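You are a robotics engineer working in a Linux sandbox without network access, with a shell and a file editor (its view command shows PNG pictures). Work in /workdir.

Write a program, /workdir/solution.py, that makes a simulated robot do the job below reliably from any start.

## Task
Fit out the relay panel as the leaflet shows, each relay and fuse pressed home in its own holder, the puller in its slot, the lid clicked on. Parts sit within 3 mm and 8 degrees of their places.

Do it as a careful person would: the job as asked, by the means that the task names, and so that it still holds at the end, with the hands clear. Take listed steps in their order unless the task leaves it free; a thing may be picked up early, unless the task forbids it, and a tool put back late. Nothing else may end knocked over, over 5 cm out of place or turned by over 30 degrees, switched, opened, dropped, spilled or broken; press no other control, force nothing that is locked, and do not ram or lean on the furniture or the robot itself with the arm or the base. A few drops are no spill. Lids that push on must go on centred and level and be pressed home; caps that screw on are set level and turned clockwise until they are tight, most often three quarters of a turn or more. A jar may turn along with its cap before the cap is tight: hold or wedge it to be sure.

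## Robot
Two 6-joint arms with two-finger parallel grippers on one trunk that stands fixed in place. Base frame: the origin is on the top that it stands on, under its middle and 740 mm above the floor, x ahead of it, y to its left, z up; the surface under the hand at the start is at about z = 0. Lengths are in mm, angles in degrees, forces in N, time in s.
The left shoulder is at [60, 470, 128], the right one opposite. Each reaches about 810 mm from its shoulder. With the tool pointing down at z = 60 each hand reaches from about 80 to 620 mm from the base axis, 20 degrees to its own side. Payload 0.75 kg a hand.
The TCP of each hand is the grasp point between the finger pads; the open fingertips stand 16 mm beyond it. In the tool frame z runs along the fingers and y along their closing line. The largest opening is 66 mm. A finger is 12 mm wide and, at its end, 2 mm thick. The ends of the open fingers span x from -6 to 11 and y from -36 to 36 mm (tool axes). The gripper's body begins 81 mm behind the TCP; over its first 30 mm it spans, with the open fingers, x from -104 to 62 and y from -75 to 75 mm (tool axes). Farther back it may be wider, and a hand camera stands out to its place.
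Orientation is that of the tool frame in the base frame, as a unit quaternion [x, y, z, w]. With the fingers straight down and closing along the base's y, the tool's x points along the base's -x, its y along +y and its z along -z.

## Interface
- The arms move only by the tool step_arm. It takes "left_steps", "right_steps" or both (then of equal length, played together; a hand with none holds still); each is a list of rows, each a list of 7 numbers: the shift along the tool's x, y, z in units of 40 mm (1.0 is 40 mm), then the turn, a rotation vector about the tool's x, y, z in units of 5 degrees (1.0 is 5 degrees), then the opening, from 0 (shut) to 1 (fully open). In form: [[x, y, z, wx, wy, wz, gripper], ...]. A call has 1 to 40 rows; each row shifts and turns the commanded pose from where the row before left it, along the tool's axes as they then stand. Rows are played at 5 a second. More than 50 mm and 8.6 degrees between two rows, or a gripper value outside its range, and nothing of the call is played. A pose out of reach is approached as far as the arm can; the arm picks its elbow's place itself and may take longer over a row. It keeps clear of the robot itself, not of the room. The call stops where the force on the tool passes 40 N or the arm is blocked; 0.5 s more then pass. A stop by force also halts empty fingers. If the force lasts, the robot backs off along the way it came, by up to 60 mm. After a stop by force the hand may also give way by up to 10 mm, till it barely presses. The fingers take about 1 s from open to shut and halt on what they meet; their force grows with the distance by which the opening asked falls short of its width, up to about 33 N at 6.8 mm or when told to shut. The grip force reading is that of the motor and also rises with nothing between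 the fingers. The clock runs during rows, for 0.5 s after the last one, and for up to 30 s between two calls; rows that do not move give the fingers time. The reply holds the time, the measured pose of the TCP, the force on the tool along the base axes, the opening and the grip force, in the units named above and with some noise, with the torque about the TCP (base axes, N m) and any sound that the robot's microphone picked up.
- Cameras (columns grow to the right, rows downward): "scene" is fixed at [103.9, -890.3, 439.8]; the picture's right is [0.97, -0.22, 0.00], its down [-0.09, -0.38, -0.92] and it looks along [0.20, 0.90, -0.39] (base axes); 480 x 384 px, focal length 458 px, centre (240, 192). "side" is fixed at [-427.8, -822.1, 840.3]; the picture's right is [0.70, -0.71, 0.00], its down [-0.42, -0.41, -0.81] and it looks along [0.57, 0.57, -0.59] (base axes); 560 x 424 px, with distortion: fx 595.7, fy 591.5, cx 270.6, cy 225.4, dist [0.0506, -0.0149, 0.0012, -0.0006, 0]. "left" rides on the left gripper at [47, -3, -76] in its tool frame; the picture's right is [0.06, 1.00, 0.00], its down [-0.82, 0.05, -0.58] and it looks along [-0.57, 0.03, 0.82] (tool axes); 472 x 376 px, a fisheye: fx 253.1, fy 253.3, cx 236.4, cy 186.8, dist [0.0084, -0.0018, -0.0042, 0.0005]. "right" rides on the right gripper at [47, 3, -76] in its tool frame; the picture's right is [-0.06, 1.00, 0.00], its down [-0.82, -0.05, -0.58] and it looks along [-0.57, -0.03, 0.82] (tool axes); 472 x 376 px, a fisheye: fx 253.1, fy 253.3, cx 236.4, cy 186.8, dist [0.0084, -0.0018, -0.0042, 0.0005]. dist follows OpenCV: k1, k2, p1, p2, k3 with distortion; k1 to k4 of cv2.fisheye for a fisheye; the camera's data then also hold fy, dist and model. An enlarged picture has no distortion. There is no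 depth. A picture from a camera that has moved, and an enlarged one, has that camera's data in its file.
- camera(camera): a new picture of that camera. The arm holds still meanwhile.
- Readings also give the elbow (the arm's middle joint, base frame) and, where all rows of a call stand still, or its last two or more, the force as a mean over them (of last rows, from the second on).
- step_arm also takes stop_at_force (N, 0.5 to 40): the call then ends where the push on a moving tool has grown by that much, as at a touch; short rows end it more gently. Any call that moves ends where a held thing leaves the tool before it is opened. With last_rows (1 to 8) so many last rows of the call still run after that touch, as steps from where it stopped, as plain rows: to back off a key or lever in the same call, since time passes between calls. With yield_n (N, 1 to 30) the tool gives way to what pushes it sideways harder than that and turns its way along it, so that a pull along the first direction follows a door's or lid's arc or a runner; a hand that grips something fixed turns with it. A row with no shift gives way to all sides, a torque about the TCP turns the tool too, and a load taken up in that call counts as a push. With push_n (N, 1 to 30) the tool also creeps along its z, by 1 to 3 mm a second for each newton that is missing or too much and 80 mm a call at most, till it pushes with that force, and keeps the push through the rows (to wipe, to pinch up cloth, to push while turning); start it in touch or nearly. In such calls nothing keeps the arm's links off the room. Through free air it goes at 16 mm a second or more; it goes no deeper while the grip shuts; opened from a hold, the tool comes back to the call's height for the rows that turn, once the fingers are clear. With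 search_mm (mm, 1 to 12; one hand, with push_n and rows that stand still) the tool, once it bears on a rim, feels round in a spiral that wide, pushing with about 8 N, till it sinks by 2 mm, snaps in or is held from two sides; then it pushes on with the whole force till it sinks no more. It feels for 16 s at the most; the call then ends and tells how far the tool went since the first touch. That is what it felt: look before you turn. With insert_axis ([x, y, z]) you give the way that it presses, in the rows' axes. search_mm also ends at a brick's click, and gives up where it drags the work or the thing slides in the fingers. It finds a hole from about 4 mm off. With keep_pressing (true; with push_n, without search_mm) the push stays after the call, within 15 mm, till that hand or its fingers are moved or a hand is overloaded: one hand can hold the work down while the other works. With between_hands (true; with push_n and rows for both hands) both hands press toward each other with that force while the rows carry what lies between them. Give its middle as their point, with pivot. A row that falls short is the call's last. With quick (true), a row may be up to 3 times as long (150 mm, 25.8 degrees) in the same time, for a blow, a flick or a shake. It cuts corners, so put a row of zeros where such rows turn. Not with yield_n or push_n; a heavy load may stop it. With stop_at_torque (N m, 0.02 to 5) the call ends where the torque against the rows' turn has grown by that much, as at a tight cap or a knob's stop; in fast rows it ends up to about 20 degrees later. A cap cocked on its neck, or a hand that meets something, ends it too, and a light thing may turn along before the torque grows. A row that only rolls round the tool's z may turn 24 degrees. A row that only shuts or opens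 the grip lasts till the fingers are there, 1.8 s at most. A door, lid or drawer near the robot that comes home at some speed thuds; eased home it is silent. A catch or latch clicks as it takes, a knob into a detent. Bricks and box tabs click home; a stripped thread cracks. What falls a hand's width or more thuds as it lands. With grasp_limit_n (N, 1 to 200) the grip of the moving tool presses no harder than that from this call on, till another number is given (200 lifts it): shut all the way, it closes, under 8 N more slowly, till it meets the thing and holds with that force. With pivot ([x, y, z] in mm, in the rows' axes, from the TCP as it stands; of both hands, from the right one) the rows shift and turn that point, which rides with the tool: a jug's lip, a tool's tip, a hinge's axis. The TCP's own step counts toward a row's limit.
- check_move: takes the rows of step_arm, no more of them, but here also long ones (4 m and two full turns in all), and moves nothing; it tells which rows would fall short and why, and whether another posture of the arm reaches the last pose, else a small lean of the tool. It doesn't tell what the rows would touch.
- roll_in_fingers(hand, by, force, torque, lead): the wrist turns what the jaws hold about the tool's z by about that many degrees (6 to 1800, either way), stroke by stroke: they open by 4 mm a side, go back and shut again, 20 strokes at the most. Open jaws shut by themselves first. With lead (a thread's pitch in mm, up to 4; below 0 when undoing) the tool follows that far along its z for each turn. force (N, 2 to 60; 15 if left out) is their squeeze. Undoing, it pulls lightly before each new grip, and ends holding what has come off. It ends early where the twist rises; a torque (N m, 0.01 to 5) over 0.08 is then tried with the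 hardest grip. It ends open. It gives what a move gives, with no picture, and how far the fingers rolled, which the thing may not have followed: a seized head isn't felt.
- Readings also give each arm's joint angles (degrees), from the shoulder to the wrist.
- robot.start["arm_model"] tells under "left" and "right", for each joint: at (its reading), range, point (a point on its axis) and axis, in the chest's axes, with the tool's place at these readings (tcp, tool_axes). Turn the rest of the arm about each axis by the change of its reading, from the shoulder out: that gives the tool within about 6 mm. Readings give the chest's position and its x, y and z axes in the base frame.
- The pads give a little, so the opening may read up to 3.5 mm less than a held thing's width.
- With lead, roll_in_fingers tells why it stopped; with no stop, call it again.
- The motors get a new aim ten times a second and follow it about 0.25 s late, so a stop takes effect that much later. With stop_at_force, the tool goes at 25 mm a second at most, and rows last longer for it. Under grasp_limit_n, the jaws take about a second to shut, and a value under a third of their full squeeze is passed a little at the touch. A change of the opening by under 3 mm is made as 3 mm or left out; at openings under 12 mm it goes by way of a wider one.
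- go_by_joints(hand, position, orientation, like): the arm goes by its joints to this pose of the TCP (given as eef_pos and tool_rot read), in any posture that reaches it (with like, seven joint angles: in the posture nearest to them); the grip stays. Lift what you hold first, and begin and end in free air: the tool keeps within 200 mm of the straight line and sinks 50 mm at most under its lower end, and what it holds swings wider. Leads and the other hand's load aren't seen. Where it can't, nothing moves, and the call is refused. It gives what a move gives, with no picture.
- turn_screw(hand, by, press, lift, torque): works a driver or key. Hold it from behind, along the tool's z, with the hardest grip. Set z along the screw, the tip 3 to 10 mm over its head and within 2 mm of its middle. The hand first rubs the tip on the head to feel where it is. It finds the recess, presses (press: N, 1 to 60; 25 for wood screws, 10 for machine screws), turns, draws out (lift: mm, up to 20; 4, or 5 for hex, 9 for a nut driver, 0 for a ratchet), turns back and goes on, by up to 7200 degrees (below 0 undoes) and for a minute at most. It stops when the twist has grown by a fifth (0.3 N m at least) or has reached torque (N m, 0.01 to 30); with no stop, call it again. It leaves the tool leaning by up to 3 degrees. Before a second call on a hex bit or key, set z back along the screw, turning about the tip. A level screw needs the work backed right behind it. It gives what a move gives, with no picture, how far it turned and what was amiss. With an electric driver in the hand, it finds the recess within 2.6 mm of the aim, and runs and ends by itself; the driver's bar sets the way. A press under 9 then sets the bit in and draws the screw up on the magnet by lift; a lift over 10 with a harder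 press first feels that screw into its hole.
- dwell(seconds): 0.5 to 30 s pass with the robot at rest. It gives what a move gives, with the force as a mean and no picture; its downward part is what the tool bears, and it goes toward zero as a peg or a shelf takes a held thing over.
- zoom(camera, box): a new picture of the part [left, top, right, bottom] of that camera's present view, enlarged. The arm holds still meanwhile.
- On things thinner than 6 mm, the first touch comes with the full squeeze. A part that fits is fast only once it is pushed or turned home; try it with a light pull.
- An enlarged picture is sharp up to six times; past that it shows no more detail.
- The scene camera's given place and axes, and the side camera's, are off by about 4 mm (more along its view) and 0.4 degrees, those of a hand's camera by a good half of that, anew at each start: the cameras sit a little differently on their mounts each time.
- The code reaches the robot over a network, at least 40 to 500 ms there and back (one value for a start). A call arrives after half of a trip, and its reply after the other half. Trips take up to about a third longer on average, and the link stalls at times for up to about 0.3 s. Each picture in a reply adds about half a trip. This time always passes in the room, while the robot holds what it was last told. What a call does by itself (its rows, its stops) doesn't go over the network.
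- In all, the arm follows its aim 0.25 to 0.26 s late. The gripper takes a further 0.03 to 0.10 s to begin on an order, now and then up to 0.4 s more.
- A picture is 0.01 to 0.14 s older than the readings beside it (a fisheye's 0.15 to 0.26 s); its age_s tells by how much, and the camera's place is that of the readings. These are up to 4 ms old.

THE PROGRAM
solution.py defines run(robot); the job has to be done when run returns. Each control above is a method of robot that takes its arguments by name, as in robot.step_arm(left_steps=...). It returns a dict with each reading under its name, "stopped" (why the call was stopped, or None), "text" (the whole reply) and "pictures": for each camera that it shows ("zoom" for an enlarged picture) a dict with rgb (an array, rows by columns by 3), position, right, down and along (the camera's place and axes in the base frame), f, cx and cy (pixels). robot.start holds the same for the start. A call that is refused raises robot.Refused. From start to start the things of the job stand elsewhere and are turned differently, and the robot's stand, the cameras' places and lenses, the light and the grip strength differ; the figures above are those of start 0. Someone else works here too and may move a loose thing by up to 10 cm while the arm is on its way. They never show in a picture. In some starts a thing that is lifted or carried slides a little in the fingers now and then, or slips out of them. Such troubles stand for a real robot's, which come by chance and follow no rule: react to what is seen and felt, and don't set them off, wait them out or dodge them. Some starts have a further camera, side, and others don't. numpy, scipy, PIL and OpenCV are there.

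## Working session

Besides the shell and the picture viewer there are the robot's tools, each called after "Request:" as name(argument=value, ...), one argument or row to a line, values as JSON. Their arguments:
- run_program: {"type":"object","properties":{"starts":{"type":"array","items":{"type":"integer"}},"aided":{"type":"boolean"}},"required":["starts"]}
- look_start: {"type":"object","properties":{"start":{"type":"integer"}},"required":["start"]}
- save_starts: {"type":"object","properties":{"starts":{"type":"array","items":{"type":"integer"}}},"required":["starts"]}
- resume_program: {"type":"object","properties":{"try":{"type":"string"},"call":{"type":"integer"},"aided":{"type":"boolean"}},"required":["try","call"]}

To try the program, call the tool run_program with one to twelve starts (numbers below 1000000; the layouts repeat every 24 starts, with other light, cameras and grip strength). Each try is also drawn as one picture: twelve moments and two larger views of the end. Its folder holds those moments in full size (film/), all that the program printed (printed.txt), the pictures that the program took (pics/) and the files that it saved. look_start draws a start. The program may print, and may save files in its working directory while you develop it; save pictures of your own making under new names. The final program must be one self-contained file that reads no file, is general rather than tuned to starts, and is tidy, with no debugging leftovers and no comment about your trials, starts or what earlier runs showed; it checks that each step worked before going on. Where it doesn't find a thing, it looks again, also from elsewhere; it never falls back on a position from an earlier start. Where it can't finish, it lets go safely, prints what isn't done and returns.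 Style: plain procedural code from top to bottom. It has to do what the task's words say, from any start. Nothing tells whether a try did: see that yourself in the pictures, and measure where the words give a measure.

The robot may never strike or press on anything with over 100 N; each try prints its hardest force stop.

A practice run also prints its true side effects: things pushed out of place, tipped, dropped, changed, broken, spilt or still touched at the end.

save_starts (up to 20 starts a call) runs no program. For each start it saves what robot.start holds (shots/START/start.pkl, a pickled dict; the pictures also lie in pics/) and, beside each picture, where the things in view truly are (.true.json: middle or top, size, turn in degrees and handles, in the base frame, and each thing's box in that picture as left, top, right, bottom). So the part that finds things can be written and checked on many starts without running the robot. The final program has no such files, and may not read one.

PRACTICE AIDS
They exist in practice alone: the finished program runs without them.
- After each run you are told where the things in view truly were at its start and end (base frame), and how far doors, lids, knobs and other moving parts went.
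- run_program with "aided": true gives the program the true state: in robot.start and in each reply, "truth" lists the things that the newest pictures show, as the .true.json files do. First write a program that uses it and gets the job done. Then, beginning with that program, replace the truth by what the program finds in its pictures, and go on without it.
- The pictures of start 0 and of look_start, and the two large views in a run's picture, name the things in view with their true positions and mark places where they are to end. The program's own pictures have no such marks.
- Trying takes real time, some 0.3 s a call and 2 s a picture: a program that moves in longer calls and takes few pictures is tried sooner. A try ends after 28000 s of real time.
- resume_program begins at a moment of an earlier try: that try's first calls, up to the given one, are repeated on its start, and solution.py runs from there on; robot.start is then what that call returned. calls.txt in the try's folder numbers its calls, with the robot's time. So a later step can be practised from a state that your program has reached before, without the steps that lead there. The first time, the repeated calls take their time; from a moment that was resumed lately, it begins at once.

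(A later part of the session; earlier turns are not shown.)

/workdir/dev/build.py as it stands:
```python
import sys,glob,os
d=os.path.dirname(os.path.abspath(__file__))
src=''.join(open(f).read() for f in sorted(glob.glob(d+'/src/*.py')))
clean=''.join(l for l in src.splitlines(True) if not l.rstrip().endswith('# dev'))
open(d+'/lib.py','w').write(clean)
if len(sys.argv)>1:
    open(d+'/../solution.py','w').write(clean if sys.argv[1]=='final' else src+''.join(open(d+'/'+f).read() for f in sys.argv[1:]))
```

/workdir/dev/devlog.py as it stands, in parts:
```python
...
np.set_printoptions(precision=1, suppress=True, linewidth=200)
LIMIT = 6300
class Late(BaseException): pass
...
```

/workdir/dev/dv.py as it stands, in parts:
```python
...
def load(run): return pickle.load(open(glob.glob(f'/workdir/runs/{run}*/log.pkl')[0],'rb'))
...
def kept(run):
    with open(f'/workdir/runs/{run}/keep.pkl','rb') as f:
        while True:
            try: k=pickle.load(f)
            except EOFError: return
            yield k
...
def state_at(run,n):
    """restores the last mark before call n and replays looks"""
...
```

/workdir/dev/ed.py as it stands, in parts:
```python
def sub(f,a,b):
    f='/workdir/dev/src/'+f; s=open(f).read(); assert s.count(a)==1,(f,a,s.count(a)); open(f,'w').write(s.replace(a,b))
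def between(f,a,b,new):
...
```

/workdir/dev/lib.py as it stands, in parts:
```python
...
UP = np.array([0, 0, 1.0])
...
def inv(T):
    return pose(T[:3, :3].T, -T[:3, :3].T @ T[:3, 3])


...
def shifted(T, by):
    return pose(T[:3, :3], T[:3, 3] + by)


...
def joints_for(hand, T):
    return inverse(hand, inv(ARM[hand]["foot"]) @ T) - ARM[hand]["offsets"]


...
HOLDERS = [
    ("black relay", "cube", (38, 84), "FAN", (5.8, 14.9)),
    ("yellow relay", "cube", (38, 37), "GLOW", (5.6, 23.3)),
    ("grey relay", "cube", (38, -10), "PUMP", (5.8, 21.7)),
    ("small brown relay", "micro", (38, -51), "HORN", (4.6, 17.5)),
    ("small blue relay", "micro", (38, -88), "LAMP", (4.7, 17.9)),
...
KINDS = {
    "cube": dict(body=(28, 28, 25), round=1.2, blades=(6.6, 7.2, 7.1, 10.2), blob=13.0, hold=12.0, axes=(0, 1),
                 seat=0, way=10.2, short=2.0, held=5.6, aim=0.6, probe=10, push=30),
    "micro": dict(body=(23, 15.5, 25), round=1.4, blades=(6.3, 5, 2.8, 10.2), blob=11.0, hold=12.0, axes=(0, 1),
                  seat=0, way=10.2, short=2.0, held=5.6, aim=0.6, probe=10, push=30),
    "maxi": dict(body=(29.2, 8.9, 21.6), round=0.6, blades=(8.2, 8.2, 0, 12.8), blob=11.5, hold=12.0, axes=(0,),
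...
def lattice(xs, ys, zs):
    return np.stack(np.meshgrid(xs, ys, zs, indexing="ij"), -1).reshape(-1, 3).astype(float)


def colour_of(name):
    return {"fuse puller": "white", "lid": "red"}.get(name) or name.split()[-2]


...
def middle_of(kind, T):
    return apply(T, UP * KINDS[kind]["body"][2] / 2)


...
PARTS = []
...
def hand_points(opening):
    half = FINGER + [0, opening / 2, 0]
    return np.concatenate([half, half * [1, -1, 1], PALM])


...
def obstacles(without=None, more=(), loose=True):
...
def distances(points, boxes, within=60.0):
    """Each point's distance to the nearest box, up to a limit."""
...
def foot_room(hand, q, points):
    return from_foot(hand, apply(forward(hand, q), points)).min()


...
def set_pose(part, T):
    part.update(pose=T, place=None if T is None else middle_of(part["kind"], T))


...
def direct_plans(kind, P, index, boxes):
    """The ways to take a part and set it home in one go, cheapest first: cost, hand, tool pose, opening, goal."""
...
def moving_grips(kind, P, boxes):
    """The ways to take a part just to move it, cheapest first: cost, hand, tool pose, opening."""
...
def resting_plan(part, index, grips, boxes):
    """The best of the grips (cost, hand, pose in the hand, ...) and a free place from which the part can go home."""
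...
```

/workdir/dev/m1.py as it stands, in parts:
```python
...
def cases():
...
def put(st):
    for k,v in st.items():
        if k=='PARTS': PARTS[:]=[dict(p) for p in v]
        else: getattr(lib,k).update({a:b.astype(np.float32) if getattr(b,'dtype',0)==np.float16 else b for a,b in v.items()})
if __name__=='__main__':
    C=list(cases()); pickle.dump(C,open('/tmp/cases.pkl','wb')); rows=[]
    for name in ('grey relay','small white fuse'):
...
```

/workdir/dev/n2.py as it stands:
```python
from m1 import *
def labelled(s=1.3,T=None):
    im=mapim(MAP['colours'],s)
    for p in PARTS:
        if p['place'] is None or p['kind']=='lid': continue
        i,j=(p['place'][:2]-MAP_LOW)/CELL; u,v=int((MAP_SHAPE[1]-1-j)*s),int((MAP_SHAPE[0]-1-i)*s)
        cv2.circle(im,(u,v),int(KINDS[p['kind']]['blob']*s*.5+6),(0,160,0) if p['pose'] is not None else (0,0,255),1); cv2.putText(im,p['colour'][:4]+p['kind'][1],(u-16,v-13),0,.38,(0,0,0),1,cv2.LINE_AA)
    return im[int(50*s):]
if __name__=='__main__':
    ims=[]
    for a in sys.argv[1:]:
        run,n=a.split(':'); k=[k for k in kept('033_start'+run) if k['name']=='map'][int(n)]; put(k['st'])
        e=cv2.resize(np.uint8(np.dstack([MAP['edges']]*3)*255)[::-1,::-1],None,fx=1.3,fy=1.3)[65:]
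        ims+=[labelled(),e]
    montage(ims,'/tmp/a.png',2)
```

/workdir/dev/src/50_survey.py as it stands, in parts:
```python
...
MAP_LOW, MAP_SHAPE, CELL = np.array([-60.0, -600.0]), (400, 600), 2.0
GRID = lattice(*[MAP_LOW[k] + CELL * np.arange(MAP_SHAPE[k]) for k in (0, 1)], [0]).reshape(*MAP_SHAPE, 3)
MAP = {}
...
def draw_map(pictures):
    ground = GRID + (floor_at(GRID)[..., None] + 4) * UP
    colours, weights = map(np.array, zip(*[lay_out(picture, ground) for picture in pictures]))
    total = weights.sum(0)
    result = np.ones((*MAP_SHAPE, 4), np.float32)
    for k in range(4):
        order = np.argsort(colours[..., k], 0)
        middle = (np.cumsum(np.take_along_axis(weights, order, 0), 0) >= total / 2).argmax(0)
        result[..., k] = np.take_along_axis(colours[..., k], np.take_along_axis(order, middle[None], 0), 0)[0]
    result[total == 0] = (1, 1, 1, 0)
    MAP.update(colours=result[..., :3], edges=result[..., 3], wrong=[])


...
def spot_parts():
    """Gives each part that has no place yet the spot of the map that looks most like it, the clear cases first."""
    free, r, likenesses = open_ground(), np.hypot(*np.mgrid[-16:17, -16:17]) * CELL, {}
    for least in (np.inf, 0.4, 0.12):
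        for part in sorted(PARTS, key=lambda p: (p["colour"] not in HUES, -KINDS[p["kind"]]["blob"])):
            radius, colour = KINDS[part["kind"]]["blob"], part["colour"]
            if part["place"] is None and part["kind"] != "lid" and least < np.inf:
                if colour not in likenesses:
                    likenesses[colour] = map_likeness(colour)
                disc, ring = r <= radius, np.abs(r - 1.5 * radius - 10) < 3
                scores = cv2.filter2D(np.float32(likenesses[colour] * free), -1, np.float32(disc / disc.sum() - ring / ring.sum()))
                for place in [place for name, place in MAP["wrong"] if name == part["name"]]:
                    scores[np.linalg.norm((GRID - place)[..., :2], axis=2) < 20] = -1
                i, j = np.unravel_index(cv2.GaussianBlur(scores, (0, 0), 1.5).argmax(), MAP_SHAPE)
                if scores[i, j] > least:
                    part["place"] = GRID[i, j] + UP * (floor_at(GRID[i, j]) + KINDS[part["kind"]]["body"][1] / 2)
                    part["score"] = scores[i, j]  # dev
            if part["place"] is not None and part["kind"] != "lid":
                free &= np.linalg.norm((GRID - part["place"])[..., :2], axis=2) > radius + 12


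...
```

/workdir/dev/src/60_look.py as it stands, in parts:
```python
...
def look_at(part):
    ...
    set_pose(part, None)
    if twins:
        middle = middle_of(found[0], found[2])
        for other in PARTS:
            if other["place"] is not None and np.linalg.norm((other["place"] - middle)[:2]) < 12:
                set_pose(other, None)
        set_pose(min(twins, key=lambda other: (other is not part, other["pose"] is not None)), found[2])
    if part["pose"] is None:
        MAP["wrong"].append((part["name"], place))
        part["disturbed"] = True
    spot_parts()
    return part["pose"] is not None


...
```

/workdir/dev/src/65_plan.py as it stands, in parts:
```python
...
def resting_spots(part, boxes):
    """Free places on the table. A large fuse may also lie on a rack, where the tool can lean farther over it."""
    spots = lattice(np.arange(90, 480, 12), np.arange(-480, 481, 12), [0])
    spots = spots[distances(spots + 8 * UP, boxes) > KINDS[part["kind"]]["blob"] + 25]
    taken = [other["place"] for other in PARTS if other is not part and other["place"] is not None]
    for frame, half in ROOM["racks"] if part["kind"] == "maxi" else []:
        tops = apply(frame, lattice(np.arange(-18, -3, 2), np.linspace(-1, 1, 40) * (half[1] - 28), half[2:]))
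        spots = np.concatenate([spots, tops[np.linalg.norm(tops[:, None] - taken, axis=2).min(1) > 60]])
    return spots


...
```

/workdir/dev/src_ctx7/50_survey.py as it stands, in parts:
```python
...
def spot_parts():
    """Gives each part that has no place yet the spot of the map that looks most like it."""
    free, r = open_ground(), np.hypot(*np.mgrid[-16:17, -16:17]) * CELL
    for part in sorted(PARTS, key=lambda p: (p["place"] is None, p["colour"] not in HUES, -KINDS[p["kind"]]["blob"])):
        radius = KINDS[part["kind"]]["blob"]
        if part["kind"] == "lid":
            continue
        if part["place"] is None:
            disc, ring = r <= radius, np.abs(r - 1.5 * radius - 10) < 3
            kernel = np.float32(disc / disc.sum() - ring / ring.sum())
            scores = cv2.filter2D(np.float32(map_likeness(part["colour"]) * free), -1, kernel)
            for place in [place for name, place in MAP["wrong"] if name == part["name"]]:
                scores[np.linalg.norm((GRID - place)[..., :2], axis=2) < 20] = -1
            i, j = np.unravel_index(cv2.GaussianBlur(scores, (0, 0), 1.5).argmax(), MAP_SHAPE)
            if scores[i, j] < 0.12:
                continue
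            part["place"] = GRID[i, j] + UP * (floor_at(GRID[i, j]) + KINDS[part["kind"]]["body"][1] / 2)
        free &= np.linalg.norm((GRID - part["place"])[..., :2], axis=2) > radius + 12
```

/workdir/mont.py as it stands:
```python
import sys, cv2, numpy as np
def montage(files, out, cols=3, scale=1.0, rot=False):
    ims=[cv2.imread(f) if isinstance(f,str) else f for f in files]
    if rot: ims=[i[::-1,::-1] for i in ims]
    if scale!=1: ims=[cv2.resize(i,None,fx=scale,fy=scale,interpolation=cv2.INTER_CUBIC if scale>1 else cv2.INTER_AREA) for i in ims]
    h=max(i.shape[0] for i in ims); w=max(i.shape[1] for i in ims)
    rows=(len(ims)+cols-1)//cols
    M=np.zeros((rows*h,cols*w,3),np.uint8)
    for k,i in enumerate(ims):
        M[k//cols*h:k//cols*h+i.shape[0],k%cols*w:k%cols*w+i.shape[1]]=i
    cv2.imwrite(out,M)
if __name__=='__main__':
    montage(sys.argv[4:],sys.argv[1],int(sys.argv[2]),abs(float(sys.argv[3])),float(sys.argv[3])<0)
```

View /tmp/a.png

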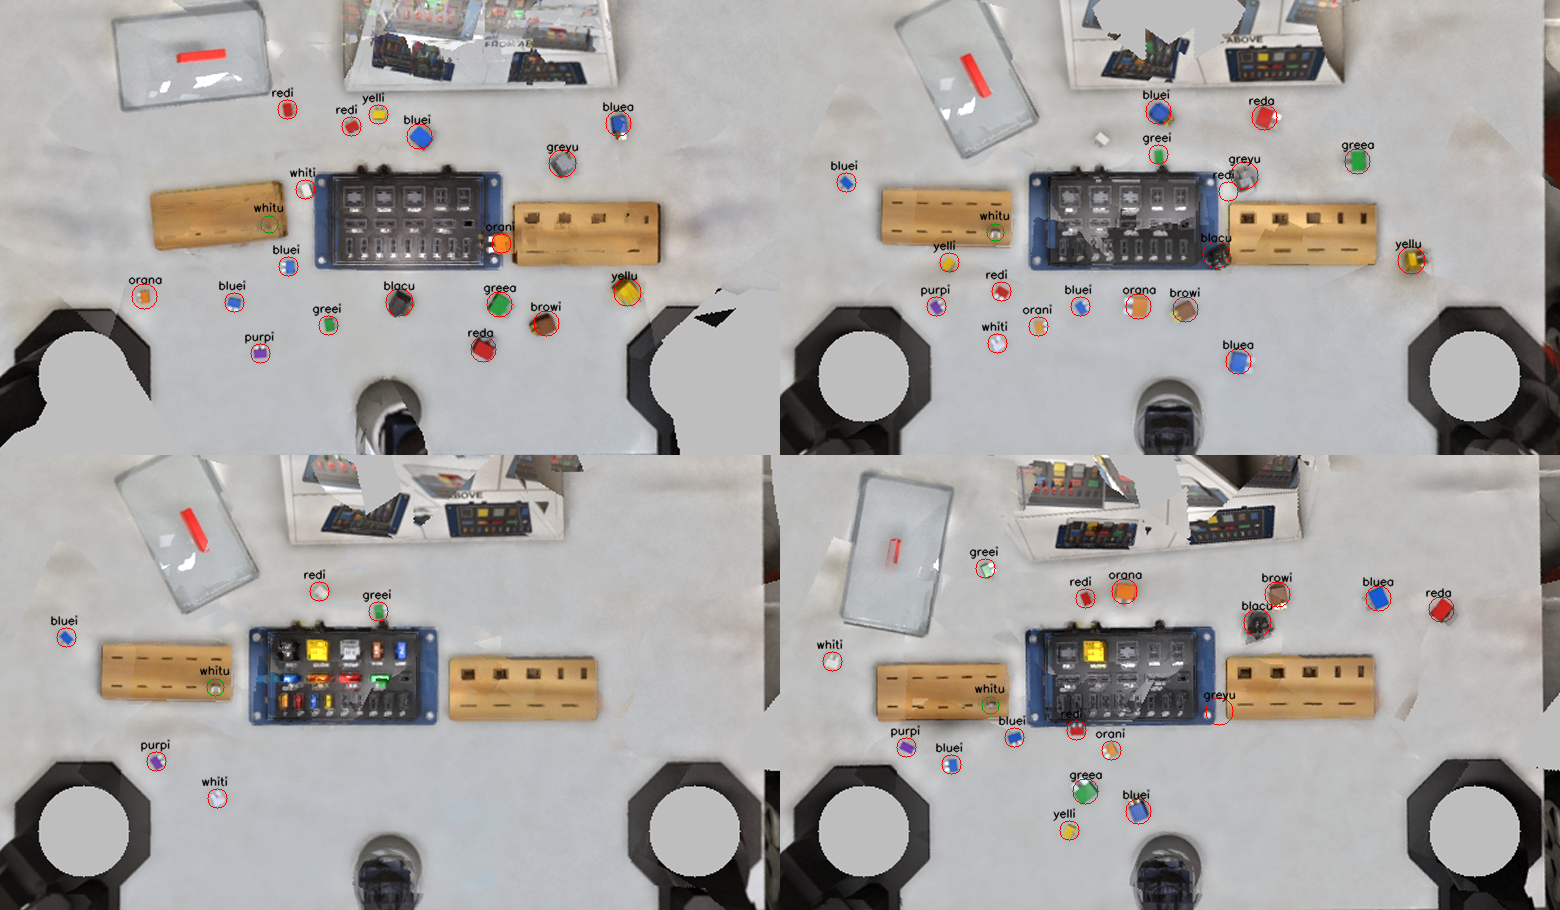

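```bash
cd /workdir/dev; cat > /tmp/ed4.py <<'EOF'
import sys; sys.path.insert(0,'/workdir/dev')
from ed import *
sub('50_survey.py','''edges=result[..., 3], wrong=[])''','''edges=result[..., 3], wrong=[(name, place, 0.45) for name, place, _ in MAP.get("wrong", [])])''')
sub('50_survey.py','''                for place in [place for name, place in MAP["wrong"] if name == part["name"]]:
                    scores[np.linalg.norm((GRID - place)[..., :2], axis=2) < 20] = -1
''','''                for _, place, trust in [spot for spot in MAP["wrong"] if spot[0] == part["name"]]:
                    scores[np.linalg.norm((GRID - place)[..., :2], axis=2) < 20] *= trust
''')
sub('60_look.py','''MAP["wrong"].append((part["name"], place))''','''MAP["wrong"].append((part["name"], place, 0.0))''')
sub('65_plan.py','''    spots = spots[distances(spots + 8 * UP, boxes) > KINDS[part["kind"]]["blob"] + 25]
''','''    radius = KINDS[part["kind"]]["blob"]
    spots = spots[distances(spots + 8 * UP, boxes) > radius + 25]
    unmarked = cv2.distanceTransform(np.uint8(MAP["edges"] < 0.5), cv2.DIST_L2, 3) * CELL
    clear = unmarked[tuple(np.int32((spots[:, :2] - MAP_LOW) / CELL).T)] > radius + 16
    spots = spots[clear] if clear.sum() > 100 else spots
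''')
EOF
python3 /tmp/ed4.py; python3 build.py devlog.py; cat m1.py | head -30; cat > n6.py <<'EOF'
from n2 import *
C=pickle.load(open('/tmp/cases.pkl','rb'))
for d,st,T in C:
    put(st); p=PARTS[0]; b=obstacles(p)
    s=lattice(np.arange(90, 480, 12), np.arange(-480, 481, 12), [0]); s=s[distances(s+8*UP,b)>13+25]
    print(d,len(s),len(resting_spots(p,b)))
EOF
python3 n6.py
```

```text
from dv import *
import re
def cases():
    W={}
    for s in range(12):
        for l in open(f'/workdir/runs/033_start{s}/trace.txt'):
            m=re.match(r'\S+ see mini white (\S+) \S+ \[(.*)\]',l)
            if m and float(m.group(1))>.95: W.setdefault(s,np.array(m.group(2).split(),float))
    for d in sorted(glob.glob('/workdir/runs/033_start*')+glob.glob('/workdir/runs/028_start*')):
        s=int(d.split('start')[1]); k=next(k for k in kept(d.split('/')[-1]) if k['name']=='map')
        T=dict(truth(s)); T.setdefault('small white fuse',W.get(s)); yield d.split('/')[-1],k['st'],T
def put(st):
    for k,v in st.items():
        if k=='PARTS': PARTS[:]=[dict(p) for p in v]
        else: getattr(lib,k).update({a:b.astype(np.float32) if getattr(b,'dtype',0)==np.float16 else b for a,b in v.items()})
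if __name__=='__main__':
    C=list(cases()); pickle.dump(C,open('/tmp/cases.pkl','wb')); rows=[]
    for name in ('grey relay','small white fuse'):
        a=[];b=[]
        for d,st,T in C:
            if not d.startswith('033'): continue
            put(st); i,j=((T[name][:2]-MAP_LOW)/CELL).round().astype(int); p=[p for p in PARTS if p['name']==name][0]
            crop=lambda M:cv2.resize(np.ascontiguousarray(np.pad(M,((20,20),(20,20),(0,0)))[i:i+41,j:j+41][::-1,::-1]),(100,100),interpolation=cv2.INTER_NEAREST)
            im=crop(np.uint8(np.clip(MAP['colours'][...,::-1]*190,0,255))); ok=p['place'] is not None and np.linalg.norm((p['place']-T[name])[:2])<18
            cv2.putText(im,d[9:]+('' if ok else ' X'),(2,12),0,.4,(0,0,255)); a.append(im); b.append(crop(np.uint8(np.dstack([MAP['edges']]*3)*255)))
        rows+=[np.hstack(a),np.hstack(b)]
    cv2.imwrite('/tmp/a.png',np.vstack(rows))
028_start0 583 539
028_start1 577 550
028_start2 585 530
028_start3 591 563
028_start4 413 404
028_start5 499 450
028_start6 565 503
028_start9 587 499
033_start0 584 541
033_start1 571 543
033_start10 377 370
033_start11 497 474
033_start2 598 534
033_start3 591 566
033_start4 399 395
033_start5 504 455
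033_start6 506 468
033_start7 554 544
033_start8 504 478
033_start9 478 455
```

```bash
cd /workdir/dev; cat > o1.py <<'EOF'
from dv import *
import time
def last_look(run,n):
    K,L=state_at(run,n); lk=[k for k in K if k['name']=='look' and k['found']][-1]
    kind,col,T=lk['found']; p=[p for p in PARTS if (p['kind'],p['colour'])==(kind,col)][0]; set_pose(p,T); return p
def first_look(run,index):
    K=list(kept(run)); m=[k for k in K if k['name']=='mark' and k['index']==index][0]
    lk=[k for k in K if k['name']=='look' and k['n']>m['n'] and k['found'] and k['found'][:2]==(HOLDERS[index][1],colour_of(HOLDERS[index][0]))][0]
    return last_look(run,lk['n'])
for s,i in ((8,13),(3,8),(9,6),(11,6),(6,0),(6,4),(6,8),(10,7),(9,9)):
    p=first_look(f'033_start{s}',i); b=obstacles(p); t=time.time()
    D=direct_plans(p['kind'],p['pose'],i,b); G=moving_grips(p['kind'],p['pose'],b)
    print(s,i,p['name'],p['place'].round(),'direct',[(round(d[0],1),d[1],round(np.degrees(np.arccos(-d[2][2,2])))) for d in D[:3]],'grips',[(round(g[0],1),g[1],round(foot_room(g[1],joints_for(g[1],g[2]),hand_points(g[3])))) for g in G[:4]])
    if G:
        grips=[(c,h,inv(T)@p['pose'],T,o) for c,h,T,o in G[:12]]
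        pl=resting_plan(p,i,grips,b); D=direct_plans(p['kind'],pl[3],i,b)
        print('     rest',round(pl[0],1),middle_of(p['kind'],pl[3]).round(),[(round(d[0],1),d[1],round(np.degrees(np.arccos(-d[2][2,2]))), np.degrees(joints_for(d[1],shifted(d[4],2.5*UP)@inv(inv(d[2])@pl[3]))).round()) for d in D[:1]],round(time.time()-t,1))
EOF
python3 o1.py; (timeout 500 python3 fk.py 0 2>&1 | tail -8)
```

```text
8 13 small red fuse [177. 425.   3.] direct [] grips [(np.float64(4.5), 'left', -1), (np.float64(4.5), 'left', 0), (np.float64(5.8), 'left', 2)]
     rest 7.8 [378. 408.   2.] [(np.float64(1.4), 'left', 52, array([ 60.,  21., 104.,  45.,  26., 116.]))] 2.1
3 8 large green fuse [ 335. -328.    4.] direct [] grips [(np.float64(3.2), 'right', 128), (np.float64(3.4), 'right', 114), (np.float64(3.4), 'right', 150), (np.float64(3.5), 'right', 135)]
     rest 11.7 [ 426. -168.    4.] [(np.float64(3.9), 'left', 57, array([ 52.,  55.,  41.,  27., 107.,  54.]))] 1.9
9 6 large orange fuse [172. -57.   5.] direct [] grips [(np.float64(0.9), 'right', 225), (np.float64(1.0), 'right', 227), (np.float64(1.7), 'left', 354), (np.float64(1.8), 'left', 357)]
     rest 7.7 [ 254. -175.   21.] [(np.float64(2.1), 'left', 63, array([47., 33., 78., 20., 89., 42.]))] 2.4
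11 6 large orange fuse [ 163. -316.    5.] direct [] grips [(np.float64(0.3), 'right', 18), (np.float64(0.6), 'right', 12), (np.float64(0.8), 'right', 41), (np.float64(0.9), 'right', 37)]
     rest 9.0 [ 258. -267.   21.] [(np.float64(3.3), 'right', 65, array([57., 53., 40., 18., 99., 59.]))] 4.5
6 0 black relay [410. -79.  14.] direct [] grips [(np.float64(0.1), 'right', 330), (np.float64(0.1), 'right', 332), (np.float64(0.4), 'right', 323), (np.float64(0.4), 'right', 321)]
     rest 3.1 [ 378. -228.   14.] [(np.float64(1.3), 'right', 46, array([ 61.,  49.,  56.,  28.,  42., 131.]))] 1.2
6 4 small blue relay [93. 47.  8.] direct [] grips [(np.float64(1.3), 'left', 223), (np.float64(1.4), 'left', 229), (np.float64(1.5), 'left', 220), (np.float64(1.6), 'left', 227)]
     rest 8.7 [126. -96.   8.] [(np.float64(0.6), 'right', 52, array([ 51.,  24.,  99.,  39.,  37., 107.]))] 0.8
6 8 large green fuse [120. 128.   4.] direct [] grips [(np.float64(0.9), 'left', 140), (np.float64(1.0), 'left', 137), (np.float64(1.0), 'left', 130), (np.float64(1.0), 'left', 152)]
     rest 3.0 [162.  36.   4.] [] 21.8
10 7 large red fuse [147.  13.   5.] direct [] grips [(np.float64(1.2), 'right', 256), (np.float64(1.2), 'right', 260), (np.float64(1.3), 'right', 294), (np.float64(1.5), 'right', 256)]
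     rest 6.6 [ 462. -384.    4.] [(np.float64(2.1), 'right', 57, array([ 50.,  47.,  55.,  28., 100.,  51.]))] 1.9
9 9 small orange fuse [193. 404.   3.] direct [(np.float64(2.2), 'left', 46), (np.float64(2.2), 'left', 52), (np.float64(2.5), 'left', 52)] grips [(np.float64(1.5), 'left', 8), (np.float64(1.8), 'left', 9), (np.float64(2.3), 'left', 7), (np.float64(3.0), 'left', 11)]
     rest 6.2 [102.  72.   2.] [(np.float64(1.6), 'left', 52, array([ 40.,  -0., 137.,  63.,  33.,  78.]))] 2.4
The panel is fitted out and closed.
calls 1549 clock 2126 real 70 cpu 70
```

```bash
cd /workdir/dev; sed -i 's/^LIMIT = 6300/LIMIT = 5200/' devlog.py; python3 build.py devlog.py; rm -rf src_ctx9; cp -r src src_ctx9; nproc; free -g | head -2; df -h /workdir | tail -1
```

```text
2
               total        used        free      shared  buff/cache   available
Mem:               3           0           2           0           1           3
/dev/vda        252G  6.1G   76G   8% /
```

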